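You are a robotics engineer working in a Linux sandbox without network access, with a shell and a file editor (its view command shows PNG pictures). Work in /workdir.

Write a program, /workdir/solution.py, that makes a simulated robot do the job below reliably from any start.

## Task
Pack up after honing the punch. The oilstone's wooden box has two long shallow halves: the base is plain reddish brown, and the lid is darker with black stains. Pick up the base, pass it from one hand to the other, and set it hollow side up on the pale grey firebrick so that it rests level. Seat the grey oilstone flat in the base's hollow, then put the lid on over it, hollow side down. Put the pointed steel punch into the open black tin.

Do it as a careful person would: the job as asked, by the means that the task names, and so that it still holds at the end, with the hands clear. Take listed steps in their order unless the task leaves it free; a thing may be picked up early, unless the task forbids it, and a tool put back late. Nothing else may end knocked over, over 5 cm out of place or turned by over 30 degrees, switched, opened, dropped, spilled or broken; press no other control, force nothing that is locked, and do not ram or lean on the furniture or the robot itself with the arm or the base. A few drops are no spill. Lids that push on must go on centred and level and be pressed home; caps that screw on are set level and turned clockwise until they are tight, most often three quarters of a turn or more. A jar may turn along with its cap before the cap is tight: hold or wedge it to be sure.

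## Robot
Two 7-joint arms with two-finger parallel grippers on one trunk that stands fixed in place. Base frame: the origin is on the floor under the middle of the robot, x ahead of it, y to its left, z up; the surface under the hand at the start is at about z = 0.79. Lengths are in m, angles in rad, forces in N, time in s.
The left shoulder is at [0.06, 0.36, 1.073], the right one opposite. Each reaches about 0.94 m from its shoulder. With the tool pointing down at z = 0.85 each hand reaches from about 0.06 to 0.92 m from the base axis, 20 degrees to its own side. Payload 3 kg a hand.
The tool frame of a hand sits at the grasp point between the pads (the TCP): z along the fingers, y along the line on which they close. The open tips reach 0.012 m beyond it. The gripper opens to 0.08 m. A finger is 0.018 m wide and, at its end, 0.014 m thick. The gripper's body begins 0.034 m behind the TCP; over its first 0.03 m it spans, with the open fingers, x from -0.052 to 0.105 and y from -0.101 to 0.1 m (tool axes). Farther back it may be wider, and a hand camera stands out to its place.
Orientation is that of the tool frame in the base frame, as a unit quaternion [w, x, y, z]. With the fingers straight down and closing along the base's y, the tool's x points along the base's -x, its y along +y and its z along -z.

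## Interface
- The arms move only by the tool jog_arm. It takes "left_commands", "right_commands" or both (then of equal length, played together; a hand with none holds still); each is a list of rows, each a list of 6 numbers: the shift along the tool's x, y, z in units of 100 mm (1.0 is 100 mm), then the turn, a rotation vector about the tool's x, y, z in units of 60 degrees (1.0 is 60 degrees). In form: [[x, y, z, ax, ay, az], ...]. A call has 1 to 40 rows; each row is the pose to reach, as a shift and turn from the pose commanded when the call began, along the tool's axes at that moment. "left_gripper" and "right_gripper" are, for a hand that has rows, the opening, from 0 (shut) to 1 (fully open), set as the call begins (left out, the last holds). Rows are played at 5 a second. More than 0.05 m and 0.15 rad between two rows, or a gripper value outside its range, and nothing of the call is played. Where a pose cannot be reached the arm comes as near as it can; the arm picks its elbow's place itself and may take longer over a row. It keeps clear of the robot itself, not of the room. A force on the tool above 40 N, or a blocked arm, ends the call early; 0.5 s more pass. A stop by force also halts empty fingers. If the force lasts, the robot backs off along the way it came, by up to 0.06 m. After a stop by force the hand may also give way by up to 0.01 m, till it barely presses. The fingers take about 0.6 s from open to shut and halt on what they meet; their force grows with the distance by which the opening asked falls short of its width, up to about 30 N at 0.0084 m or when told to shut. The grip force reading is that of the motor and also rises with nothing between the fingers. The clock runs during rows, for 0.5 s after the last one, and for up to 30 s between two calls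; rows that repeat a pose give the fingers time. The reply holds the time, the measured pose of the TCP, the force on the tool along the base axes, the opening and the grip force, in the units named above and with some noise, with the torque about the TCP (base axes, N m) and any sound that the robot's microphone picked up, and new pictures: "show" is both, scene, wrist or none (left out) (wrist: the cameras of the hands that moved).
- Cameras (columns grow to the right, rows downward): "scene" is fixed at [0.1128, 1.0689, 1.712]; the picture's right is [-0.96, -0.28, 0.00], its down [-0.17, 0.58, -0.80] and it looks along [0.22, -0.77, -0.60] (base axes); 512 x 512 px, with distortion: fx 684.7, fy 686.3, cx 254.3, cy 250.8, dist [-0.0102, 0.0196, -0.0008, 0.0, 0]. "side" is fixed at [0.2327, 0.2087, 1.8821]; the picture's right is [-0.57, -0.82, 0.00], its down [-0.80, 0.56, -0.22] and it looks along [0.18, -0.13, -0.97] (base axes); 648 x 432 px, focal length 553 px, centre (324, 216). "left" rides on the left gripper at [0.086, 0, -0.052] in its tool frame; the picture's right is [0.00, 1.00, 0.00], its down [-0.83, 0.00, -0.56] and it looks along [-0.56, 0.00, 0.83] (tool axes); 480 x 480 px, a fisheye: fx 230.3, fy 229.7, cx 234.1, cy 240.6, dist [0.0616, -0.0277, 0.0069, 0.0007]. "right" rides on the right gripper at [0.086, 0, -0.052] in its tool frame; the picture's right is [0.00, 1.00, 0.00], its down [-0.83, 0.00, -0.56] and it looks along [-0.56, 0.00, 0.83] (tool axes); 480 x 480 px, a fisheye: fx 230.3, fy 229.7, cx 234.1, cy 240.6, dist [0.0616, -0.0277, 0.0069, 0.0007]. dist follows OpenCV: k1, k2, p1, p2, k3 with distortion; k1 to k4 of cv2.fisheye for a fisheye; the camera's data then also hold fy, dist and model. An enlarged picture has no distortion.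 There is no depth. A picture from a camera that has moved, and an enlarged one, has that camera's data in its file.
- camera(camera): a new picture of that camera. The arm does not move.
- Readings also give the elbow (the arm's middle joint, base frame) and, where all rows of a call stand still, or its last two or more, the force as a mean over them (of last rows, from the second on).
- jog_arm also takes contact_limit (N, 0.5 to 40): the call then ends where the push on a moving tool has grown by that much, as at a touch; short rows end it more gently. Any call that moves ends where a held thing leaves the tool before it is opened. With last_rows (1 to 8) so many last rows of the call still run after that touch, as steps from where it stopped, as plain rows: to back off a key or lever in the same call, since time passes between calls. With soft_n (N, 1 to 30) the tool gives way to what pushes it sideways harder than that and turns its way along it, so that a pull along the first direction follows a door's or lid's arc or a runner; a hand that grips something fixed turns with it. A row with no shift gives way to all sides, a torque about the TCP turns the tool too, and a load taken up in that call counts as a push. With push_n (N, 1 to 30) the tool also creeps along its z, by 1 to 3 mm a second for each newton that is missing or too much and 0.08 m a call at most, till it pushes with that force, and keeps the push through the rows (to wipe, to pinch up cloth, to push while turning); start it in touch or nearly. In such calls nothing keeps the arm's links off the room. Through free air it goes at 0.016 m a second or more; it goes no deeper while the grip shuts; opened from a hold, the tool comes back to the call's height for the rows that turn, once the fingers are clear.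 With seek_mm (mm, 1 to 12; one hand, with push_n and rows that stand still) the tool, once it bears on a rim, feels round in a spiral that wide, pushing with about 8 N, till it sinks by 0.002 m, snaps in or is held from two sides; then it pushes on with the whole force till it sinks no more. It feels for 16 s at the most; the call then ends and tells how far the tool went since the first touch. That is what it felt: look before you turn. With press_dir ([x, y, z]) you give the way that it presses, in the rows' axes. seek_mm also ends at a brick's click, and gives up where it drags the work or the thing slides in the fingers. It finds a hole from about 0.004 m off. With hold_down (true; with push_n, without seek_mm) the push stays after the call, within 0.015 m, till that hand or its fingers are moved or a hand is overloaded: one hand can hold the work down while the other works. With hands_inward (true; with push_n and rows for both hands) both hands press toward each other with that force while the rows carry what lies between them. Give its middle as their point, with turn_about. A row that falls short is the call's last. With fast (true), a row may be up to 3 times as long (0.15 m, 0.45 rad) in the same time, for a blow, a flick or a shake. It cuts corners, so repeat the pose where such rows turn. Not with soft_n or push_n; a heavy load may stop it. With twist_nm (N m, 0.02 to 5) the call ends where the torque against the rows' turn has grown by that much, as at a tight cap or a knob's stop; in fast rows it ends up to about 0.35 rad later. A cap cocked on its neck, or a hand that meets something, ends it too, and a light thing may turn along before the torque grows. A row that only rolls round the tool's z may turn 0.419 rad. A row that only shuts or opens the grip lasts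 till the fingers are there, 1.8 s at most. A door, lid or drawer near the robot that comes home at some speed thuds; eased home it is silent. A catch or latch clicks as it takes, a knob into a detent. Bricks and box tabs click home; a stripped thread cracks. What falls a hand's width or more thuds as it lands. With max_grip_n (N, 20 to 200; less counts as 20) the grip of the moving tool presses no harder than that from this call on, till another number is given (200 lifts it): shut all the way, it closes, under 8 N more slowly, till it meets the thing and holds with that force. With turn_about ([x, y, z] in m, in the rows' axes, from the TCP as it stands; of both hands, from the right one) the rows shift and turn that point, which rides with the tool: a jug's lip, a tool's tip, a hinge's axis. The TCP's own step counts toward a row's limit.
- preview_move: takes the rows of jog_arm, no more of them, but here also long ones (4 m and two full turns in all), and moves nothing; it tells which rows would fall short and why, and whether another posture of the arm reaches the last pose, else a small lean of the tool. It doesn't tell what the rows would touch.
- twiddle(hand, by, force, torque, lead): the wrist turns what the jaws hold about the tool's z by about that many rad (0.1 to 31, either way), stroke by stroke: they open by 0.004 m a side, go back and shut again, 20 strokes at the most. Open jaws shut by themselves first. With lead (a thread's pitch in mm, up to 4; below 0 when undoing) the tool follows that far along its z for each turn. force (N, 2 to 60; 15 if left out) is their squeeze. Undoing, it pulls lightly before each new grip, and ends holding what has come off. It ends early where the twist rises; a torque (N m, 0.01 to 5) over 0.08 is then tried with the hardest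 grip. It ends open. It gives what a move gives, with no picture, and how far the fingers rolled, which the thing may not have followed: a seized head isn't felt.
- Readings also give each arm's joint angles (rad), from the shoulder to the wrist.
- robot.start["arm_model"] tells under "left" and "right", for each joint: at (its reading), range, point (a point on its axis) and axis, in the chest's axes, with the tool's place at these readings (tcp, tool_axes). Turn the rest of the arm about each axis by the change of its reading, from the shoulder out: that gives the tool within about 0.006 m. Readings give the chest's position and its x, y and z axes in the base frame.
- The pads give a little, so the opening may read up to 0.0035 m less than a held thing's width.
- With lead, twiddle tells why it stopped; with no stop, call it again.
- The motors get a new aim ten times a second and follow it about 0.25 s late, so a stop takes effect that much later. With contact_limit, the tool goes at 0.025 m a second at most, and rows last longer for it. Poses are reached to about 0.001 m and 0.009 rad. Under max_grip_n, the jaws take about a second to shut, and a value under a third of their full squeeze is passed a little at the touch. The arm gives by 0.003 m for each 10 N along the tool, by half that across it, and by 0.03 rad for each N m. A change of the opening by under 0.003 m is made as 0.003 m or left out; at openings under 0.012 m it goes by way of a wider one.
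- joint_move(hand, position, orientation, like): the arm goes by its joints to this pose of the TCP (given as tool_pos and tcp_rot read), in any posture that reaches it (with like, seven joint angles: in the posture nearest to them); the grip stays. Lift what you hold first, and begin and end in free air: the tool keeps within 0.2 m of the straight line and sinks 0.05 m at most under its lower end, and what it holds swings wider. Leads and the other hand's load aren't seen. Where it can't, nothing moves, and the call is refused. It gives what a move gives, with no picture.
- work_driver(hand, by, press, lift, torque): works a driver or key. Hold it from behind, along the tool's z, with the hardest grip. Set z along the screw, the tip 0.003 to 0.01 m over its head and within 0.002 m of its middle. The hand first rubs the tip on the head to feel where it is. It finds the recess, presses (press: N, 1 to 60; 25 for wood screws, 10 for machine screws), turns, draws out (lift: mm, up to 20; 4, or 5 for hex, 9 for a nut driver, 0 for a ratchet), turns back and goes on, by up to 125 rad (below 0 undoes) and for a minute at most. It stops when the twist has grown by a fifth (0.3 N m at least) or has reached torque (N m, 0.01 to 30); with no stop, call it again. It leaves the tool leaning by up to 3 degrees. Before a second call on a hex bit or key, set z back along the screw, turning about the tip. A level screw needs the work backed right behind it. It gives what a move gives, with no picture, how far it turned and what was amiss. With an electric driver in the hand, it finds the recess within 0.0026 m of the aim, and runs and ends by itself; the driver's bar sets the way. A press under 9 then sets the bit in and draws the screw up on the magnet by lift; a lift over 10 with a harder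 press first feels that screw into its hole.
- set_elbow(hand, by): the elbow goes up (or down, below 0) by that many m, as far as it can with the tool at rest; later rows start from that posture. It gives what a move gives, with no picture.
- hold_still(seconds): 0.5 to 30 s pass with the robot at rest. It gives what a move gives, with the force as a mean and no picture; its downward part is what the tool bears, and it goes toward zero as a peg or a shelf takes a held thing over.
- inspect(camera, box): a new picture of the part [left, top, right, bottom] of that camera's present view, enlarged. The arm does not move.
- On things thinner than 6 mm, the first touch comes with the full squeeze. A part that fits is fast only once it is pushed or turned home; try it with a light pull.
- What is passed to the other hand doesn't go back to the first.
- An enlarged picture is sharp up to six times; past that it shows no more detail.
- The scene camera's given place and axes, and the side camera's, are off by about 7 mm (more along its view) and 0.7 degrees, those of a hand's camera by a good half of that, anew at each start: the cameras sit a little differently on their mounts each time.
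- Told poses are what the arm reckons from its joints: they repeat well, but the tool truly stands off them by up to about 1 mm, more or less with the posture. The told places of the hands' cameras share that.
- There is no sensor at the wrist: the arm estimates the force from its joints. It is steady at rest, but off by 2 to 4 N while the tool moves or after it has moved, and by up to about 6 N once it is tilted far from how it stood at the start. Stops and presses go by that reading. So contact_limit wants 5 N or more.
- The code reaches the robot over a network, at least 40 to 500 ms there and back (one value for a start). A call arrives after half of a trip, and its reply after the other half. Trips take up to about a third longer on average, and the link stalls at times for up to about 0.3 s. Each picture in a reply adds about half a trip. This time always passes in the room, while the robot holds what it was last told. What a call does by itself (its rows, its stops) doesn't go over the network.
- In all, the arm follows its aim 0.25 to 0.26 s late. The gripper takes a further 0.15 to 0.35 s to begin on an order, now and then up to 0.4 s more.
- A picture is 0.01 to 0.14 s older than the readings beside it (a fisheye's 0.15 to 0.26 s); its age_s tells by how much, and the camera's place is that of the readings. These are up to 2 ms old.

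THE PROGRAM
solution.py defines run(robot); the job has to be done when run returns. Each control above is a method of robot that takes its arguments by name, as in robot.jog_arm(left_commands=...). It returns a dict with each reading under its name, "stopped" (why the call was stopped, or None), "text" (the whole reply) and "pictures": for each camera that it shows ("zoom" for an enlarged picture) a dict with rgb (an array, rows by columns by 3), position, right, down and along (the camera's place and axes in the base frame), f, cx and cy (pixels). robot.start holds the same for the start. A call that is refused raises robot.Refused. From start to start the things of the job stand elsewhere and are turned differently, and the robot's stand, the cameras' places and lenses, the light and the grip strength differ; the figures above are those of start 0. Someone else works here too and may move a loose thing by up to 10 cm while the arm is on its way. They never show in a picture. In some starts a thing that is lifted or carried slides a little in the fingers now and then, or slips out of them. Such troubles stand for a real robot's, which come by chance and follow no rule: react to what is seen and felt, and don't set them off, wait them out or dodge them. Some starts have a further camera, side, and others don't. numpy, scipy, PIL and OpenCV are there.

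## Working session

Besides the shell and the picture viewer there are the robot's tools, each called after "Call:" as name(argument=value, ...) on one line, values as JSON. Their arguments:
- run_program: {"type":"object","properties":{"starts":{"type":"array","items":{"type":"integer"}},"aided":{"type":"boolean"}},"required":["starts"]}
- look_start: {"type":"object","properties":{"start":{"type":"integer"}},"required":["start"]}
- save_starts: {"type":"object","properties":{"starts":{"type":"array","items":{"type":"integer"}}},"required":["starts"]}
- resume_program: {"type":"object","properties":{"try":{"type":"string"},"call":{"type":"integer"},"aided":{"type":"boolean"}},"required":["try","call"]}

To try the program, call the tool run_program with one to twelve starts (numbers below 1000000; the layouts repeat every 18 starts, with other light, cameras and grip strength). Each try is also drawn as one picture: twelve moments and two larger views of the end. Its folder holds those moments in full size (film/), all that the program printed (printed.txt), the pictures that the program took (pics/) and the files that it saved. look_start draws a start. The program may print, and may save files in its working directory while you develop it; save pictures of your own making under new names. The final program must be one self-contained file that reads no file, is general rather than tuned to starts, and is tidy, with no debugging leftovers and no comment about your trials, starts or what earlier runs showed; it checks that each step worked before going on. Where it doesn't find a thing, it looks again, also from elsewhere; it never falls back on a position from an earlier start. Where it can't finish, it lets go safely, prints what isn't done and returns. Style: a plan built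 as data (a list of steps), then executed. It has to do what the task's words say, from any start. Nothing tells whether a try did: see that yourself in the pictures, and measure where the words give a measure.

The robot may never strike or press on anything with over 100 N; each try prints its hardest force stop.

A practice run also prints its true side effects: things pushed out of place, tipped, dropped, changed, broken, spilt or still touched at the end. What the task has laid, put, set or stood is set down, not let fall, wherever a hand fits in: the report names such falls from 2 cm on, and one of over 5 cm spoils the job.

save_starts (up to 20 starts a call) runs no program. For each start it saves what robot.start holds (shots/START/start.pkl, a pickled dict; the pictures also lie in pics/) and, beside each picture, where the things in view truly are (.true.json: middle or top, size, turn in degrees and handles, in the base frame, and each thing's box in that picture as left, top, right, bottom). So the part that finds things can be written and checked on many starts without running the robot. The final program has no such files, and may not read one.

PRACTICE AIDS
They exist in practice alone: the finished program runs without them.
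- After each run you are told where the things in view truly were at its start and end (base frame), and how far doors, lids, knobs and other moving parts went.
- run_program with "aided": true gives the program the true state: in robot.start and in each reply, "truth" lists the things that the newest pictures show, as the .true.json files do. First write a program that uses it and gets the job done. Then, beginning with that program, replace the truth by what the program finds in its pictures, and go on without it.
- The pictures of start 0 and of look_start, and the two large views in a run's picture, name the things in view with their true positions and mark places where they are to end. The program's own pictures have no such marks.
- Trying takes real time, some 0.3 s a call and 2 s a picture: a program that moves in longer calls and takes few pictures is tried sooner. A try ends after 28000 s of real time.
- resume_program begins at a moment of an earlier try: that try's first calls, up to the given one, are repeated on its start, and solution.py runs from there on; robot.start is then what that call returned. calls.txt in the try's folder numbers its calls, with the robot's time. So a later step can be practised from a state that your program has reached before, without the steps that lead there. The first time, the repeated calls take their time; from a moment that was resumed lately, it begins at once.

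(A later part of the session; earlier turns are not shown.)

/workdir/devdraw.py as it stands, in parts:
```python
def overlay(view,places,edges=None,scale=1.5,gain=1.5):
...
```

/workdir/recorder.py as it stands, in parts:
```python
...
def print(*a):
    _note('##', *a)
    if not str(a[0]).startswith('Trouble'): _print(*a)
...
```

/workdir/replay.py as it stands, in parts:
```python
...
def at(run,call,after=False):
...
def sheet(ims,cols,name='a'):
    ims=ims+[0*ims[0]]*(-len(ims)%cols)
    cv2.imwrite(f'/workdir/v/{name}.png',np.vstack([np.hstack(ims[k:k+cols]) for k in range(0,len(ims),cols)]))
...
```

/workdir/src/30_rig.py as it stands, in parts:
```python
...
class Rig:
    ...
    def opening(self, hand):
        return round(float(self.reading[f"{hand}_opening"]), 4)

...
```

```bash
cd /workdir; cat src/50_planner.py
```

```text
# ---------------------------------------------------------------- choosing grasps, poses and ways

PUNCH_RELEASE = 0.027
STAND_OFF = 0.06
GRIP_DEPTH = {"base": 0.013, "lid": 0.0135, "stone": 0.0085}
EASY_OFFSET = {"base": 0.07, "lid": 0.04, "stone": 0.012}
# A grasp's style is its offset along the thing, lean, roll, rise, yaw and offset across the thing.
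STYLE_LIMITS = {"base": ((-0.095, -30, -12, -0.001, -9, -0.003), (0.103, 60, 12, 0.006, 9, 0.003)),
                "stone": ((-0.035, -30, -12, 0, -12, -0.005), (0.035, 45, 12, 0.003, 12, 0.005)),
                "punch": ((0.014, 10, -25, 0, -20, -0.004), (0.036, 50, 25, 0.002, 20, 0.004))}
STYLE_LIMITS["lid"] = STYLE_LIMITS["base"]


def bearers(name):
    """The things under one that sits on its seat."""
    return (SEATS[name][0], *bearers(SEATS[name][0])) if name in SEATS else ()


def release_opening(hold):
    return PUNCH_RELEASE if hold.name == "punch" else min(FULL_OPENING, round(hold.width + 0.018, 3))


def crowding(room):
    """The cost of having so little room."""
    return np.where(room > 0.0005, 0.02 / (np.clip(room, 0, 0.04) + 0.001) - 0.02 / 0.041, np.inf)


class Grasp:
    """A grip across a thing from one side: the tool's frame in the thing's, the width gripped and a cost."""

    def __init__(self, name, side, spare, style):
        self.name, self.side, self.spare, self.style = name, side, spare, np.clip(style, *STYLE_LIMITS[name])
        offset, lean, roll, rise, yaw, across = self.style
        rise_to_tcp = rise + FINGERTIP * np.cos(np.radians(lean)) + 0.008 * abs(np.sin(np.radians(lean)))
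        if name == "punch":
            self.width = 0.0165
            seat = turn("x", roll) @ shift(0, across, rise_to_tcp - 0.0072 + 0.028 * abs(np.sin(np.radians(roll))))
            self.cost = 0.8 * (side[0, 0] > 0) + abs(lean - 38) / 30 + abs(roll) / 4 + abs(offset - 0.022) / 0.01
        else:
            _, self.width, height = 2 * np.abs(side[:3, :3].T @ HALF[name])
            depth = GRIP_DEPTH[name] if height < 0.02 else 0.017
            seat = shift(0, across, height / 2 - depth + rise_to_tcp) @ turn("x", roll)
            self.cost = (offset / EASY_OFFSET[name]) ** 2 + (lean / 40) ** 2 + abs(roll) / 10
        self.frame = side @ shift(offset) @ turn("z", yaw) @ seat @ turn("y", 180 + lean)
        self.opening = min(FULL_OPENING, round(self.width + spare, 3))
        self.cost += (rise / 0.003) ** 2 + abs(yaw) / 5 + abs(across) / 0.004 + 0.5 * (spare < 0.015)

    def varied(self, change):
        return Grasp(self.name, self.side, self.spare, self.style + change)


def grasp_grid(name, side, offsets, leans, rolls=(0,), rises=(0,), spares=(0.021,)):
    return [Grasp(name, side @ turn("z", end), spare, (*style, 0, 0))
            for end, spare, *style in itertools.product((0, 180), spares, offsets, leans, rolls, rises)]


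def grasps_of(name, frame):
    """Grasps from above; those of the punch slant, so that its other end can be lowered into the tin."""
    if name == "punch":
        side = turn("x", np.degrees(np.arctan2(-frame[2, 1], frame[2, 2])))
        return grasp_grid(name, side, (0.022,), (25, 35, 44), (0, -15, 15), spares=(0.02, 0.012))
    side, leans = upper_side(frame), (-12, 0, 12, 24, 34, 44, 54)
    if name == "stone":
        return grasp_grid(name, side, (0, -0.01, 0.01, -0.02, 0.02), leans, (0, -6, 6), spares=(0.022, 0.012))
    offsets = np.r_[np.arange(-0.09, 0.091, 0.015), 0.096, 0.103]
    if tilt(frame @ side) > 7:
        return grasp_grid(name, side, offsets, leans, (0, -6, 6), (0, 0.003, 0.0055))
    return grasp_grid(name, side, offsets, leans, (0,), (0, 0.002))


def eased(grasps, frame, top, solids):
    """The most promising of the grasps on a thing in a tight place, each varied until it leaves more room."""
    def burden(some):
        tools, skin = np.array([frame @ grasp.frame for grasp in some]), hand_skin(some[0].opening)
        room, height = gaps(solids, tools, skin), gaps([top], tools, skin)
        shortfall = np.maximum(0.001 - room, 0) + np.maximum(0.001 - height, 0)
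        return [grasp.cost for grasp in some] + crowding(np.maximum(room, 0.001)) + 1000 * shortfall

    random = np.random.default_rng(0)
    for k in np.argsort(burden(grasps))[:60]:
        grasp = grasps[k]
        for scale in (1, 1, 0.7, 0.5, 0.3):
            changes = scale * random.normal(size=(10, 6)) * (0.006, 7, 3, 0.001, 5, 0.0015)
            kin = [grasp, *map(grasp.varied, changes)]
            grasp = kin[burden(kin).argmin()]
        yield grasp


class Planner:
    """Weighs candidate poses and ways by reach and by the room that they leave."""

    def __init__(self, rig):
        self.rig = rig

    def rate(self, hand, tools, skin, things):
        """Cost of and posture for each tool pose."""
        tools, arm = np.asarray(tools), self.rig.arms[hand]
        top, *walls = self.rig.furniture()
        cost = np.where(gaps([top], tools, skin) > 0.0005, 0.0, np.inf)
        joints = np.zeros((len(tools), 7))
        live = np.flatnonzero(np.isfinite(cost))
        cost[live] += crowding(gaps(things + walls, tools[live], skin))
        live = np.flatnonzero(np.isfinite(cost))
        if len(live):
            joints[live], strain = arm.postures(tools[live])
            cost[live] += 2 * strain + crowding(0.6 * self.arm_room(hand, joints[live], things + walls + [top]))
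        return cost, joints

    def arm_room(self, hand, joints, solids):
        middles, radii = self.rig.arms[hand].balls(joints)
        return (distance(solids, middles[:, 1:]) - radii[1:]).min(axis=1)

    def rate_grasps(self, hand, name, grasps, frames, without=()):
        """Cost of and posture for each grasp on a thing in the best of the frames."""
        cost, joints = np.full((len(frames), len(grasps)), np.inf), np.zeros((len(frames), len(grasps), 7))
        things = self.rig.things((name, *without))
        for (k, frame), opening in itertools.product(enumerate(frames), {grasp.opening for grasp in grasps}):
            some = [i for i, grasp in enumerate(grasps) if grasp.opening == opening]
            cost[k, some], joints[k, some] = self.rate(hand, [frame @ grasps[i].frame for i in some],
                                                       hand_skin(opening), things)
        best, each = cost.argmin(axis=0), np.arange(len(grasps))
        return cost[best, each], joints[best, each]

    def seats(self, name):
        """The two frames, end for end, in which a thing sits on the one meant to bear it."""
        frame = self.rig.places[SEATS[name][0]]
        spot = frame[:2, 3] + (name == "lid") * np.clip((self.rig.places.get("base", frame) - frame)[:2, 3] / 2, -0.0012, 0.0012)
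        return [shift(*spot, SEATS[name][1] + HALF[name][2]) @ turn("z", heading(frame) + end) for end in (0, 180)]

    def pick(self, name, hands, sequel):
        """The best hand, grasp and posture to pick a thing up; sequel prices what the grasp must allow next."""
        frame = self.rig.places[name]
        plain, best, lowest_cost = grasps_of(name, frame), None, np.inf
        top, *walls = self.rig.furniture()
        for grasps in map(list, (plain, eased(plain, frame, top, self.rig.things((name,)) + walls))):
            options = []
            for hand, surcharge in hands.items():
                cost, joints = self.rate_grasps(hand, name, grasps, [frame])
                options += [(cost[i] + grasp.cost + surcharge, cost[i] > 4, hand, grasp, joints[i])
                            for i, grasp in enumerate(grasps) if np.isfinite(cost[i])]
            for count, (cost, *option) in enumerate(sorted(options, key=lambda option: option[0])):
                if cost > lowest_cost - 0.3 or count >= (12 if best else 60):
                    break
                cost += sequel(*option[1:3])
                if cost < lowest_cost:
                    (tight, *best), lowest_cost = option, cost
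            if best and not tight:
                break
        if best is None:
            raise Trouble(f"no hand can take the {name} as it lies")
        return best

    def seating(self, hand, name, held, opening):
        """Cost, tool pose and posture for putting a held thing on its seat."""
        tools = [seat @ inverse(held) for seat in self.seats(name)]
        cost, joints = self.rate(hand, tools, hand_skin(opening), self.rig.things((name, *bearers(name))))
        best = cost.argmin()
        return cost[best], tools[best], joints[best]

    def stowing(self, hand, held):
        """Cost, tool pose and posture in which the held punch stands on the tin's floor."""
        tin, tools, prices = self.rig.places["tin"], [], []
        for yaw, lean, roll in itertools.product(range(0, 360, 20), (-60, -50, -40, -30, -20, 0, 20), (0, -18, 18)):
            tool = turn("z", yaw) @ turn("x", roll) @ turn("y", 180 + lean)
            punch = tool @ held
            down = -punch[:3, 0] * np.sign(punch[2, 0])
            for back, spare in itertools.product((0.0, 0.015), (0.0, 0.006, 0.012, 0.024)):
                if down[2] < -0.8:
                    rise = TABLE_TOP + TIN_WALL + spare - lowest("punch", punch)
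                    tools.append(shift(*(tin[:2, 3] - back * down[:2]), rise) @ tool)
                    prices.append(200 * spare + abs(roll) / 40 + abs(np.degrees(np.arccos(-down[2])) - 20) / 25)
        if not tools:
            return np.inf, None, None
        tools, skin = np.array(tools), np.vstack([hand_skin(PUNCH_RELEASE), to_world(held, thing_skin("punch"))])
        prices = prices + crowding(gaps(placed(SOLIDS["tin"], tin), tools, skin))
        few = np.argsort(prices)[:400]
        cost, joints = self.rate(hand, tools[few], hand_skin(PUNCH_RELEASE), self.rig.things(("punch", "tin")))
        best = (cost + prices[few]).argmin()
        return cost[best] + prices[few][best], tools[few][best], joints[best]

    def shelving(self, hand):
        """Cost, tool pose and posture in which what a hand holds rests on a free part of the table."""
        hold, tools = self.rig.holds[hand], []
        ground = to_world(self.rig.places["table"], np.mgrid[-0.15:0.16:0.05, -0.25:0.26:0.05, 0:1].reshape(3, -1).T)
        for spot, yaw in itertools.product(ground, range(0, 360, 30)):
            tools.append(laid_flat(hold.name, pointing_down(spot, yaw) @ hold.frame) @ inverse(hold.frame))
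        skin = np.vstack([hand_skin(release_opening(hold)), to_world(hold.frame, thing_skin(hold.name))])[::3]
        cost, joints = self.rate(hand, shift(z=0.005) @ np.array(tools), skin, self.rig.things((hold.name,)))
        return cost.min(), tools[cost.argmin()], joints[cost.argmin()]

    def takings(self, taker, name):
        """The grasps with which a hand could set a thing on its seat, the best first."""
        grasps = grasp_grid(name, np.eye(4), np.arange(-0.075, 0.076, 0.015), (0, 15, 30))
        for grasp, extra in zip(grasps, self.rate_grasps(taker, name, grasps, self.seats(name), bearers(name))[0]):
            grasp.cost = 2 * grasp.cost + extra
        return sorted((grasp for grasp in grasps if np.isfinite(grasp.cost)), key=lambda grasp: grasp.cost)

    @staticmethod
    def matches(takings, given, opening):
        """Cost of each taking grasp while the giving tool has the frame given on the same thing."""
        frames = np.array([grasp.frame for grasp in takings]).reshape(-1, 4, 4)
        giver = hand_solids(opening) + [Solid(pose(ball[:3]), np.full(3, ball[3]), "ball") for ball in WRIST_BALLS]
        giver = placed(giver, given)
        wrists = (distance(giver, to_world(frames, WRIST_BALLS[:, :3])) - WRIST_BALLS[:, 3]).min(axis=1)
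        room = np.minimum(gaps(giver, frames, hand_skin(FULL_OPENING)), wrists)
        return np.array([grasp.cost for grasp in takings]) + crowding(room - 0.012)

    def meeting_frames(self, name, giver, given):
        """Frames, low over the middle of the table, in which a hand might offer a thing, and their prices."""
        table, frames, prices = self.rig.places["table"], [], []
        turns = [turn("z", yaw) @ turn("y", pitch) @ turn("x", roll) for yaw, pitch, roll in
                 itertools.product(range(0, 360, 20), (0, -30, 30), range(-120, 121, 15))]
        turns = [frame for frame in turns if (frame @ given)[2, 2] < 0.55 and (frame @ given)[0, 2] > -0.6
                 and (frame @ given)[1, 2] * SIDE[giver] < 0.1 and frame[1, 2] * SIDE[giver] < 0.1]
        tall = self.rig.things((name, "lid", "stone", "punch", "brick"))
        for x, y, z in itertools.product((0.42, 0.5, 0.58, 0.66), (-0.16, -0.08, 0.0, 0.08), (0.95, 1.0, 1.05, 1.12)):
            inside = (HALF["table"][:2] - np.abs(to_local(table, np.array([x, y, z]))[:2])).min()
            free = distance(tall, np.array([[x, y, TABLE_TOP + 0.05]]))[0]
            price = 8 * (z - 0.95) + 25 * max(0, 0.2 - inside) + 15 * max(0, 0.15 - free)
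            frames += [shift(x, y, z) @ frame for frame in turns]
            prices += [price + abs(frame[2, 0]) - 0.8 * frame[2, 2] for frame in turns]
        return np.array(frames), np.array(prices)

    def meeting(self, giver):
        """The thing's frame, the taker's grasp and both postures for passing what a hand holds."""
        hold, taker = self.rig.holds[giver], OTHER[giver]
        given, things = inverse(hold.frame), self.rig.things((hold.name,))
        opening = release_opening(hold)
        takings = self.takings(taker, hold.name)
        fits = self.matches(takings, given, opening)
        frames, prices = self.meeting_frames(hold.name, giver, given)
        few = np.argsort(prices + np.random.default_rng(0).uniform(0, 4, len(prices)))[:1500]
        frames, prices = frames[few], prices[few]
        skin = np.vstack([hand_skin(opening), to_world(hold.frame, thing_skin(hold.name))])[::4]
        cost, giving = self.rate(giver, frames @ given, skin, things)
        few = np.argsort(cost + prices)[:600]
        frames, prices, giving = frames[few], (cost + prices)[few], giving[few]
        options = []
        for end in (-1, 1):
            for k in [k for k in np.argsort(fits) if np.isfinite(fits[k]) and takings[k].frame[0, 0] * end > 0][:1]:
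                cost, taking = self.rate(taker, frames @ takings[k].frame, hand_skin(FULL_OPENING)[::3], things)
                options += [(total, frames[i], takings[k], giving[i], taking[i])
                            for i, total in enumerate(cost + prices + fits[k]) if np.isfinite(total)]
        for _, frame, grasp, giving, taking in sorted(options, key=lambda option: option[0])[:60]:
            ends = {giver: (frame @ given, giving), taker: (frame @ grasp.frame, taking)}
            if all(self.can_back_off(hand, *ends[hand], things, self.rig.limb(OTHER[hand], *ends[OTHER[hand]]))
                   for hand in HANDS):
                return frame, grasp, giving, taking
        raise Trouble(f"the hands find no place to pass the {hold.name}")

    def can_back_off(self, hand, tool, joints, things, other_limb):
        way = line(tool, tool @ shift(z=-STAND_OFF))
        postures, met = self.rig.arms[hand].solve(way, joints, 14)
        solids = things + self.rig.furniture()
        return (met.all() and self.arm_room(hand, postures, solids + other_limb).min() > 0.012
                and gaps(solids, way, hand_skin(FULL_OPENING)).min() > 0.02)

    def lookout(self, hand, frame):
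        """Cost, pose and posture in which a free hand sees a thing in the other one from the side."""
        rig, tools, prices = self.rig, [], []
        busy = rig.limb(OTHER[hand])
        screens = rig.things(("brick", "punch", *SEATS)) + busy
        for yaw, lean, away in itertools.product(range(0, 360, 15), (-42, -30, -15), (0.28, 0.33, 0.38, 0.44)):
            camera = pointing_down((0, 0, 0), yaw, lean) @ CAMERA_MOUNT
            sight = frame[:3, 3] - np.linspace(0.06, away, 12)[:, None] * camera[:3, 2]
            tools.append(pointing_down(sight[-1] - camera[:3, 3], yaw, lean))
            prices.append(10 * away + 3 * (camera[:3, 2] @ frame[:3, 0]) ** 4 + 3 * (distance(screens, sight).min() < 0))
        cost, joints = self.rate(hand, tools, hand_skin(FULL_OPENING)[::3], rig.things())
        room = np.minimum(gaps(busy, np.array(tools), hand_skin(FULL_OPENING)[::3], 0.1), self.arm_room(hand, joints, busy))
        cost += prices + crowding(room - 0.06)
        return cost.min(), tools[cost.argmin()], joints[cost.argmin()]

    def overlook(self, hand, spot):
        """Cost, pose and posture in which a hand's camera is straight above a spot."""
        tools = [pointing_down(spot + height * UP, yaw, lean) @ pose(-CAMERA_MOUNT[:3, 3])
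                 for height, yaw, lean in itertools.product((0.18, 0.21), range(0, 360, 20), (-5, 10, 25))]
        cost, joints = self.rate(hand, tools, hand_skin(PUNCH_RELEASE), self.rig.things() + self.rig.limb(OTHER[hand]))
        cost += 0.3 * np.abs(joints - self.rig.joints(hand)).sum(axis=1)
        return cost.min(), tools[cost.argmin()], joints[cost.argmin()]

    def surroundings(self, hand):
        """The skin of a hand with its load, and all that it has to keep clear of."""
        rig, hold = self.rig, self.rig.holds.get(hand)
        skin = hand_skin(round(rig.opening(hand), 3))
        if hold:
            skin = np.vstack([skin, to_world(hold.frame, thing_skin(hold.name))])
        return skin, rig.things((hold.name,) if hold else ()) + rig.furniture() + rig.limb(OTHER[hand])

    def lift(self, hand):
        """Legs that take a thing just gripped up and out from between its neighbours."""
        tool, (skin, solids) = self.rig.tool(hand), self.surroundings(hand)
        best, lowest_cost = None, np.inf
        sidesteps = [np.zeros(3)] + [turn("z", yaw)[:3, 0] * far for yaw in range(0, 360, 45) for far in (0.012, 0.03)]
        for rise, sidestep in itertools.product((0.025, 0.05, 0.08, 0.105), sidesteps):
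            corners = [tool, shift(z=rise) @ tool, pose(sidestep + (rise + 0.012) * UP) @ tool]
            ahead = np.concatenate([line(corners[1], corners[2], 0.01), line(corners[2], shift(z=0.17 - rise) @ corners[2])])
            room = gaps(solids, ahead, skin[::2])
            cost = 0.02 / (max(room.min(), -0.0045) + 0.005) + 8 * rise + 10 * norm(sidestep)
            if cost < lowest_cost and self.rig.arms[hand].solve(np.array(corners[1:]), self.rig.joints(hand), 14)[1].all():
                best, lowest_cost = [corners[:2], corners[1:]], cost
        return best or [[tool, shift(z=0.03) @ tool]]

    def way(self, hand, goal, posture):
        """Legs that lead up, across and down to the goal, no higher than the room calls for."""
        rig, arm = self.rig, self.rig.arms[hand]
        start, (skin, solids) = rig.tool(hand), self.surroundings(hand)
        carried = rig.holds[hand].frame[:3, 3] if hand in rig.holds else np.zeros(3)
        ends, postures = np.array([start, goal]), np.array([rig.joints(hand), posture])
        postures[1] = arm.solve(ends[1:], posture, 20)[0][0]
        least = min(0.004, gaps(solids, ends, skin).min() - 0.0015, self.arm_room(hand, postures, solids).min() - 0.004)
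        inward = unit((arm.points[0] - ends[:, :3, 3]) * [1, 1, 0])
        best, lowest_cost = None, np.inf
        for rise, draw, straight in itertools.product((0, 0.03, 0.06, 0.09, 0.12, 0.16, 0.22, 0.3), (0, 0.04, 0.12), (1, 0)):
            cost = 6 * rise + 8 * draw + (0.0 if straight else 1.0)
            if cost >= lowest_cost:
                continue
            rises = np.maximum(0, ends[:, 2, 3].min() + rise - ends[:, 2, 3])
            far = norm(ends[:, :2, 3] - arm.points[0, :2]) > 0.6
            tops = ends.copy()
            tops[:, :3, 3] += rises[:, None] * UP + draw * far[:, None] * inward
            turning, met = arm.solve(tops, postures, 14, 0.0)
            if not met.all():
                continue
            parts = np.linspace(0, 1, int(np.abs(turning[1] - turning[0]).sum() / 0.16) + 3)[:, None]
            seeds = turning[0] + parts * (turning[1] - turning[0])
            across = arm.forward(seeds)[0]
            track = to_world(across, carried[None])[:, 0]
            across[:, :3, 3] += straight * (track[0] + parts * (track[-1] - track[0]) - track)
            across[[0, -1]] = tops
            joints, met = arm.solve(across, seeds, 12, 0.0)
            if not met.all() or np.abs(np.diff(joints, axis=0)).max() > 0.35:
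                continue
            legs = [line(start, tops[0]), across, line(tops[1], goal)]
            room = np.minimum(gaps(solids, across, skin), self.arm_room(hand, joints, solids))
            upright_room = gaps(solids, np.concatenate(legs[::2]), skin)
            if min(room.min(), upright_room.min()) < least:
                continue
            cost += 0.06 / (np.clip(room.min(), 0, 0.035) + 0.001) - 0.06 / 0.036
            cost += 0.06 * np.mean(1 / (np.clip(room, 0, 0.035) + 0.001) - 1 / 0.036)
            cost += 0.01 / (max(upright_room.min(), 0) + 0.001) - 0.01 / 0.041
            if cost < lowest_cost:
                best, lowest_cost = [leg for leg in legs if max(difference(leg[0], leg[-1])) > 0.001 or leg is across], cost
        if best is None:
            raise NoWay(f"the {hand} arm finds no free way")
        return best
```

```bash
cd /workdir; cat runs/011_start123/notes.txt | awk '$1>=200' | cut -c1-170;  cat runs/011_start111/notes.txt | awk '$1>=10 && $1<=52' | cut -c1-200
```

```text
202 see lr 0.4s lid d1.2/0.7 e[-0.9  1.  -0.3] t0:0 f90
202 PICK punch 7s left [ 0.022 25.     0.     0.     0.     0.   ]
205 see l 0.1s punch d1.7/0.5 e[ 0.1 -0.8  0.3] y-0 f94
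209 see l 0.1s punch d0.6/0.1 e[ 0.2 -1.4  0.3] y0 f91
210 feel False [0.2 0.5 0.5] [1.3, 2.3, 1.8]
211 see l 0.3s punch d0.1/0.0 e[ 0.3 -1.3  0.3] y0 f82
215 see lr 0.3s punch* d0.5/0.0 e[ 0.5 -0.2  1.1] y-0 f81
219 see lr 0.5s tin d0.5/0.0 e[ 0.3  0.2 -0.1] f82; punch* d1.6/0.6 e[-0.1 -1.  -0.4] y-2 f79
220 feel False [ 0.  -0.3 -0.4] [-0.6, 2.5, -3.4]
221 feel False [ 0.1 -0.4  0.2] [1.2, 2.5, -0.9]
225 see l 0.2s tin d11.9/6.3 e[-0.2 -0.4 -0. ] f80
225 streak 1.658
227 ## All steps are done.
 11 see lrlrlr 43.1s brick NEW e[-0.8  0.6  0.2] f95; base NEW e[-0.3  0.8  0.3] t175:175 f96; lid NEW e[-1.  -0.2 -0.3] t0:0 f83; stone NEW e[ 0.5 -0.7  0.1] t0:0 f87; spool NEW e[ 2.2 -3.1 -1. ] f83
 11 PICK base 5s left [ 0.103 52.452 -8.505 -0.001  9.    -0.   ]
 14 see l 0.2s base d1.5/0.1 e[ 0.3  1.6 -0.9] t175:175 f99
 16 see l 0.2s base d0.6/0.2 e[ 0.1  1.6 -0.3] t174:175 f96
 17 feel False [-0.1  0.3  0.1] [-1.7, -0.4, 3.7]
 18 see l 0.2s base d0.4/0.1 e[ 0.4  1.6 -0.1] t174:175 f95
 22 see lr 1.0s base* d48.3/28.0 e[0.7 1.2 0.3] t152:152 f95
 22 MEET 2s [ 0.5   0.87  0.    0.    0.    1.    0.58 -0.16  1.  ] [0. 0.]
 26 see lr 0.9s base* d1.0/3.7 e[  5.6  -9.9 -31.9] t3:20 f30
 29 see lr 1.2s base* d1.2/2.1 e[  5.3  -7.7 -31.6] t2:20 f46
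 33 see lr 1.0s base* d0.4/1.0 e[  5.2  -2.5 -12.2] t3:9 f49
 34 feel False [ 0.3 -0.2 -0.3] [-0.2, -0.6, 1.9]
 39 see lr 1.5s base* d2.0/0.7 e[0.5 0.5 1.3] t3:4 f56
 44 see lr 1.5s base* d0.9/0.1 e[0.4 1.2 1.9] t0:6 f50
 47 see lr 1.5s base* d1.3/0.3 e[-0.4 -1.1  1.1] t0:6 f61
 51 feel True [ 0.7 -0.4  7.9] [0.8, -0.9, 2.1]
 52 see r 0.8s base* d0.4/0.4 e[-0.1 -0.7  0.6] t1:4 f84
```

```bash
cd /workdir; cat src/45_eyes.py
```

```text
# ---------------------------------------------------------------- finding and following the things

UPRIGHT = ("table", "brick", "tin", "spool")
REACHES = (0.008, 0.006, 0.004, 0.003, 0.002, 0.0015)
FINE = (0.8, 0.7, 0.5, 0.35, 0.25, 0.15, 0.1, 0.07)


def stirred(frames, changes, pivots):
    """The frames shifted by changes[:, :3] and turned about the pivots by changes[:, 3:], in the base's axes."""
    turns, result = Rotation.from_rotvec(changes[:, 3:]).as_matrix(), frames.copy()
    result[:, :3, 3] -= pivots
    result[:, :3] = turns @ result[:, :3]
    result[:, :3, 3] += pivots + changes[:, :3]
    return result


class Finder:
    """Searches for the frame in which a thing's colour best explains the views."""

    def __init__(self, rig, views, name):
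        self.rig, self.views, self.name = rig, views, name
        self.others = {other: frame for other, frame in rig.places.items() if other != name}
        self.witnesses = [view.witness(name, self.others) for view in views]
        self.random = np.random.default_rng(0)

    def testimony(self, frames, count):
        parts = np.array_split(frames, len(frames) * count // 150000 + 1)
        return np.hstack([sum(testify(part, count) for testify in self.witnesses) for part in parts])

    def merit(self, frames, scale):
        """How well the frames fit; the larger the scale, the rougher and the more lenient."""
        count = 40 if len(frames) > 2000 else int(100 / scale ** 0.8)
        if self.name == "table":
            border = sum(view.border(frames, self.others, 0.005 + 0.04 * scale) for view in self.views)
            return self.testimony(frames, 6 * count)[0] + 30000 * border
        votes, shown, _ = self.testimony(frames, 3 * count if self.rig.holder(self.name) else count)
        return votes + (0.006 / HALF[self.name][1] * scale ** 2 - 0.25) * shown

    def evolve(self, frames, vary, scales):
        for scale in scales:
            best = frames[np.argsort(-self.merit(frames, scale), kind="stable")[:max(6, int(100 * scale ** 2))]]
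            frames = np.concatenate([best, vary(np.resize(best, (int(150 + 500 * scale), 4, 4)), scale)])
        return frames[0]

    def verdict(self, frame):
        return self.testimony(frame[None], 3000)[:, 0]

    def convinces(self, frame):
        votes, shown, _ = self.verdict(frame)
        return votes > max(100, 0.3 * shown)

    def jolts(self, count, shifts, turns):
        return self.random.normal(size=(count, 6)) * np.r_[shifts, turns] * self.random.uniform(0.2, 1.3, (count, 1))

    def slid(self, frames, scale):
        spin = 0.02 * scale / max(HALF[self.name][0], 0.08)
        return stirred(frames, self.jolts(len(frames), (0.015 * scale, 0.015 * scale, 0), (0, 0, spin)), frames[:, :3, 3])

    def tumbled(self, frames, scale):
        changes = self.jolts(len(frames), np.full(3, 0.01 * scale), np.array([0.4, 0.2, 0.15]) * scale)
        changes[:, 3:] = np.einsum("nij,nj->ni", frames[:, :3, :3], changes[:, 3:])
        frames = stirred(frames, changes, frames[:, :3, 3])
        height = lowest(self.name, frames) - TABLE_TOP
        borne = (height > 0.03) & (distance(self.rig.things((self.name, "spool")), frames[:, :3, 3]) < 0.04)
        frames[:, 2, 3] -= np.where(borne, 0, height)
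        return frames

    def slipped(self, frames, scale):
        tool = self.rig.tool(self.rig.holder(self.name))
        changes = self.jolts(len(frames), (0.012 * scale, 0, 0.008 * scale), (0, 0.2 * scale, 0))
        moved = stirred(frames, (changes.reshape(-1, 3) @ tool[:3, :3].T).reshape(-1, 6), tool[:3, 3])
        spots = np.array([[0, 0, 0], [0, 0, -0.03], CAMERA_MOUNT[:3, 3]])
        pads, palm, camera = distance(SOLIDS[self.name], to_world(inverse(moved) @ tool, spots)).T
        return np.where(((pads < FINGERTIP) & (palm > 0) & (camera > 0.02))[:, None, None], moved, frames)

    def spread_over(self, ground, half, top, step):
        """Frames that lay the thing all over a rectangle at a height."""
        yaws = {"table": range(-80, 81, 10), "tin": (0,), "spool": (0,)}.get(self.name, range(0, 180, 15))
        turns = [turn("z", yaw) @ turn("x", roll) for yaw in yaws
                 for roll in ((0, 90) if self.name in ("base", "lid", "stone") else (0,))]
        spots = to_world(ground, np.array(list(itertools.product(*(np.arange(-h, h, step) for h in half[:2]), [0]))))
        frames = np.tile(turns, (len(spots), 1, 1))
        frames[:, :2, 3] = np.repeat(spots[:, :2], len(turns), axis=0)
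        frames[:, 2, 3] = top - lowest(self.name, frames)
        return frames

    def anywhere(self):
        """The thing's likely frames on the table or on the brick."""
        name = self.name
        if name == "table":
            return self.variants(self.spread_over(shift(0.6), (0.3, 0.4), TABLE_TOP - 0.004, 0.04))
        frames = [self.spread_over(self.others["table"], HALF["table"], TABLE_TOP, 0.022)]
        if "brick" in self.others and name not in UPRIGHT:
            frames += [self.spread_over(self.others["brick"], HALF["brick"], top, 0.018) for _, top in SEATS.values()]
        return self.variants(np.concatenate(frames))

    def nearby(self, frame):
        """The thing's likely frames after a slide in the fingers or along what bears it."""
        if self.rig.holder(self.name):
            return [self.evolve(frame[None], self.slipped, scales) for scales in (FINE[2:-1], (2, 1.5, 1, *FINE[:-1]))]
        return self.variants(np.concatenate([frame[None], self.slid(np.resize(frame, (1500, 4, 4)), 4)]))

    def variants(self, frames):
        """The best frame that sliding makes of these, and the best leaning one, if the thing may lean."""
        name = self.name
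        found = [self.evolve(frames, self.slid, (1, *FINE))]
        if name == "punch" and sum(view.gleam(self.others | {name: found[0]}) for view in self.views) < 0:
            found = [self.evolve(found @ turn("z", 180), self.slid, FINE[2:])]
        if name not in UPRIGHT:
            leaning = self.evolve(found[0] @ np.array([turn("x", roll) for roll in range(0, 180, 30)]), self.tumbled,
                                  (1, 1, 1, 0.8, 0.8, 0.6, 0.5, 0.4, 0.3, 0.25, 0.2, 0.15, 0.1, 0.1))
            if self.rig.is_free(name, leaning) and (name != "punch" or self.rig.is_propped(name, leaning)):
                found.append(leaning @ turn("x", 180 * (leaning[:3, 2] @ found[0][:3, 2] < 0)))
        return [frame for frame in found if self.convinces(frame)]


class Gauge:
    """A Kalman filter that fits the things' frames and the cameras' mounts to the edges in the views."""

    def __init__(self, rig):
        self.rig = rig
        self.slots = {name: slice(6 * k, 6 * k + 6) for k, name in enumerate((*HANDS, "table", *THINGS))}
        self.spread = np.diag(np.tile(np.repeat([0.0035, 0.006], 3), len(self.slots)) ** 2)

    def loosen(self, name, shifts, turns):
        self.spread[self.slots[name], self.slots[name]] += np.diag(np.repeat([shifts, turns], 3) ** 2)

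    def guide(self, name, frame):
        """The plane in which a thing has to lie, if one is known: a point, the normal and the play in angle."""
        rig = self.rig
        if rig.holder(name):
            tool, across = rig.tool(rig.holder(name)), rig.holds[rig.holder(name)].across
            return tool[:3, 3], tool[:3, :3] @ across, 0.005 + 0.4 * norm(across[::2])
        skin = thing_skin(name) * ([1, 0, 0] if name == "punch" else 1)
        raised = name in SEATS and lowest(name, frame) > BRICK_TOP - 0.01
        flat = laid_flat(name, frame, SEATS[name][1] if raised else TABLE_TOP)
        near = norm(to_world(flat, skin) - to_world(frame, skin)).max() < (0.004 if raised else 0.006)
        if name in UPRIGHT or near and (raised or name == "punch" or not rig.is_propped(name, frame)):
            return flat[:3, 3], UP, 0.003
        return None

    @staticmethod
    def guide_rows(name, frame, point, normal, play):
        inside = normal @ frame[:3, :3]
        lying = np.eye(3)[:1] if name == "punch" else np.delete(np.eye(3), np.abs(inside).argmax(), axis=0)
        slopes = np.vstack([np.r_[inside, 0, 0, 0] / 0.0004, np.hstack([0 * lying, np.cross(lying, inside) / play])])
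        return {name: slopes}, np.r_[(point - frame[:3, 3]) @ normal / 0.0004, -lying @ inside / play]

    @staticmethod
    def misses(view, frame, points, normals, rays):
        """Edge points and normals in the camera's frame, how far out each was found, and a pixel's size there."""
        seen_as = inverse(view.eye) @ frame
        spots, outward = to_world(seen_as, points), normals @ seen_as[:3, :3].T
        misses = np.einsum("ni,ni->n", rays * norm(spots)[:, None] - spots, outward)
        return spots, outward, misses, norm(spots) / view.camera.focal[0]

    def edge_rows(self, view, name, frame, reach, points, normals, rays, contrast, weights):
        spots, outward, misses, pixel = self.misses(view, frame, points, normals, rays)
        weights = np.sqrt(weights * np.clip(contrast / 0.02 - 0.3, 0, 1)) / np.hypot(1.5 * pixel, 0.0015)
        weights /= 1 + (misses / np.maximum(0.6 * pixel, reach / 2)) ** 2
        camera = -weights[:, None] * np.hstack([outward, np.cross(spots, outward)])
        thing = weights[:, None] * np.hstack([normals, np.cross(points, normals)])
        return {name: thing, view.hand: camera, view: camera}, weights * misses

    def trial(self, views, name, frame):
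        """The frame as the edges alone refine it, how many of them then bear it out, and how many could."""
        guide, start = self.guide(name, frame), frame
        prior = np.diag(np.repeat([0.004, 0.08], 3) ** -2)
        for reach in REACHES[-4:]:
            edges = [(view, found) for view in views if (found := view.edges(name, self.rig.places | {name: frame}, reach))]
            for _ in range(2):
                rows = [self.edge_rows(view, name, frame, reach, *found) for view, found in edges]
                rows += [self.guide_rows(name, frame, *guide)] if guide else []
                stiffness = prior + sum(slopes[name].T @ slopes[name] for slopes, _ in rows)
                pull = prior @ change_between(frame, start) + sum(slopes[name].T @ misses for slopes, misses in rows)
                frame = nudged(frame, np.linalg.solve(stiffness, pull))
        support = sought = 0.0
        for view, (*stations, contrast, weights) in edges:
            *_, misses, pixel = self.misses(view, frame, *stations)
            support += weights @ (np.clip(contrast / 0.025 - 0.3, 0, 1) * np.exp(-(misses / np.hypot(pixel, 0.001)) ** 2))
            sought += weights.sum()
        return frame, support, sought

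    def fit(self, views, names, reaches):
        places, size = self.rig.places, len(self.spread)
        slots = self.slots | {view: slice(size + 6 * k, size + 6 * k + 6) for k, view in enumerate(views)}
        prior = np.diag(np.tile(np.repeat([0.0004, 0.001], 3), len(slots)) ** -2)
        prior[:size, :size] = inverse(self.spread)
        guides, gone = {name: self.guide(name, places[name]) for name in names}, np.zeros(len(prior))
        for reach in reaches:
            edges = {(view, name): view.edges(name, places, reach) for view in views for name in names}
            for _ in range(2):
                rows = [self.guide_rows(name, places[name], *guide) for name, guide in guides.items() if guide]
                rows += [self.edge_rows(view, name, places[name], reach, *found)
                         for (view, name), found in edges.items() if found]
                stiffness, pull = prior.copy(), -prior @ gone
                for slopes, misses in rows:
                    columns, slopes = np.r_[tuple(slots[key] for key in slopes)], np.hstack(list(slopes.values()))
                    stiffness[np.ix_(columns, columns)] += slopes.T @ slopes
                    pull[columns] += slopes.T @ misses
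                step = np.linalg.solve(stiffness, pull)
                gone += step
                for name in places:
                    places[name] = nudged(places[name], step[slots[name]])
                for hand, camera in {view.hand: view.camera for view in views}.items():
                    camera.mount = nudged(camera.mount, step[slots[hand]])
                for view in views:
                    view.sway = nudged(view.sway, step[slots[view]])
        self.spread = inverse(stiffness)[:size, :size]


class Eyes:
    """Keeps the places of the things up to date from the pictures of the hands' cameras."""

    def __init__(self, rig):
        self.rig, self.gauge = rig, Gauge(rig)
        self.cameras = {hand: Camera(rig.robot.start["pictures"][hand]) for hand in HANDS}
        self.certainty, self.fits = {}, {}

    def view(self, hand):
        return View(self.rig, hand, self.cameras[hand], self.rig.robot.camera(camera=hand)["pictures"][hand])

    def balance(self, views):
        """Learn what colour each camera gives the table."""
        for hand, camera in self.cameras.items():
            samples = []
            for view in (view for view in views if view.hand == hand):
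                if "table" in self.rig.places:
                    shown = view.expected(self.rig.places)[1] == list(self.rig.places).index("table")
                else:
                    shown = np.isfinite(view.depth_of([rod(0.22, TABLE_TOP - 0.01, TABLE_TOP).at(shift(0.58))]))
                samples.append(view.colours[shown & np.isinf(view.limb_depth)])
            camera.table_colour = np.median(np.vstack(samples), axis=0)
        for view in views:
            view.likenesses.clear()

    def choose(self, views, name, frames):
        """Place a thing in the first of the frames whose edges no later one clearly beats."""
        places, best, mark = self.rig.places, None, -np.inf
        for frame, support, sought in (self.gauge.trial(views, name, frame) for frame in frames):
            if support - 0.4 * sought > mark:
                best, mark = frame, support - 0.37 * sought + 3
                self.fits[name] = (support + 3) / (sought + 3)
        if name not in places or np.greater(difference(places[name], best), (0.003, 0.05)).any():
            places[name] = best @ turn("x", 180 * (name == "stone" and tilt(best) > 135))
            self.gauge.loosen(name, 0.004, 0.05)

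    def find(self, views, name, least_fit=0.45):
        """Search the views for a thing, wherever it may be."""
        frames = Finder(self.rig, views, name).anywhere()
        self.rig.places.pop(name, None)
        self.certainty[name] = 0.0
        if frames:
            self.choose(views, name, frames)
            if self.fits[name] < least_fit:
                del self.rig.places[name]

    def follow(self, views, name, closely):
        """Move a known thing to where the views show it, or forget its place if they speak against it."""
        rig, finder = self.rig, Finder(self.rig, views, name)
        frame = rig.places[name]
        votes, shown, cover = finder.verdict(frame)
        if shown < max(100, 0.1 * cover) or not closely and (votes > 0.3 * shown or shown < max(500, 0.5 * cover)):
            return
        self.choose(views, name, [frame])
        if self.fits[name] < (0.88 if closely and not (name == "punch" and rig.holder(name)) else 0.6):
            self.choose(views, name, [frame, *finder.nearby(frame)])
        if closely and not rig.holder(name) and self.fits[name] < (0.3 if finder.convinces(rig.places[name]) else 0.55):
            del rig.places[name]

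    def tell_sides(self, views, name):
        """Turn a box half over if the views show its hollow on the other side."""
        uneven, cover = np.array([view.hollowness(name, self.rig.places) for view in views]).T
        telling = np.interp(np.abs(cover), (2000, 12000), (0.045, 0.09))
        self.certainty[name] += np.log(np.clip(uneven / telling, 0.5, 2)) @ np.clip(cover, -6000, 6000)
        if self.certainty[name] < 0:
            self.certainty[name] *= -1
            self.rig.places[name] = self.rig.places[name] @ turn("x", 180)
            self.gauge.loosen(name, 0.004, 0.05)

    def measure(self, views, names, reaches):
        rig = self.rig
        names = [name for name in names if name in rig.places]
        for name in names:
            self.gauge.loosen(name, *((0.003, 0.05) if rig.holder(name) else (0.001, 0.01)))
        self.gauge.fit(views, names, reaches)
        for name in set(names) & set(HALVES):
            self.tell_sides(views, name)
        for hand, hold in rig.holds.items():
            hold.frame = inverse(rig.tool(hand)) @ rig.places[hold.name]

    def take_stock(self, views):
        """Find everything, then once more with the neighbours and the cameras' mounts known."""
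        for least_fit in (0.0, 0.4):
            self.gauge = Gauge(self.rig)
            self.balance(views)
            for name in ("table", *THINGS):
                self.find(views, name, least_fit)
                if "table" not in self.rig.places:
                    return
            self.measure(views, ("table", *THINGS), REACHES)

    def study(self, views, names):
        """Check all known things against the views; find and measure the named ones."""
        rig = self.rig
        for name in sorted(set(rig.places) - {"table"}, key=lambda name: (not rig.holder(name), -rig.places[name][2, 3])):
            if name in SEATS and rig.load_on(name):
                names = [other for other in names if other != name]
            else:
                self.follow(views, name, name in names)
        for name in names:
            if name not in rig.places:
                self.find(views, name)
        self.measure(views, names, REACHES[-3:])

    def look(self, hands, names):
        self.study([self.view(hand) for hand in hands], names)
        for name in names:
            if name not in self.rig.places:
                raise Trouble(f"the {name} is not where it was")
```

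```bash
cd /workdir; cat devdraw.py; cat > /tmp/a.py <<'E'
exec(open('replay.py').read())
ims=[]
for c in (26,29,33):
    e,vs,s,T=at('011_start111',c,True)
    for v in vs: ims.append(overlay(v,{'base':e.rig.places['base']}))
    print(e.rig.holds['left'].across, e.rig.opening('left'))
sheet(ims,2)
E
python /tmp/a.py
```

```text
def overlay(view,places,edges=None,scale=1.5,gain=1.5):
    im=cv2.resize(np.clip((view.image[:,:,::-1]-12)*gain,0,255).astype('u1'),None,fx=scale,fy=scale,interpolation=cv2.INTER_CUBIC)
    P=lambda p: tuple(int(round(q*16)) for q in (p+.5)*scale-.5)
    for n,f in places.items():
        S=inverse(view.eye)@f; pts=to_world(S,outline(n,inverse(S)[:3,3])[0]); cl=view.unhidden(n,places)
        for p in view.camera.pixels(pts[norm(pts)*.98<cl[view.camera.cells(pts)]]): cv2.circle(im,P(p),14,(0,255,0),-1,cv2.LINE_AA,4)
    for (v,n),e in (edges or {}).items():
        if v is view and e:
            for p,t in zip(view.camera.pixels(e[2]),e[3]):
                if t>.05: cv2.circle(im,P(p),8,(0,0,255),-1,cv2.LINE_AA,4)
    return im
[ 0.12   0.988 -0.096] 0.0657
[ 0.12   0.988 -0.096] 0.0657
[ 0.12   0.988 -0.096] 0.0657
```

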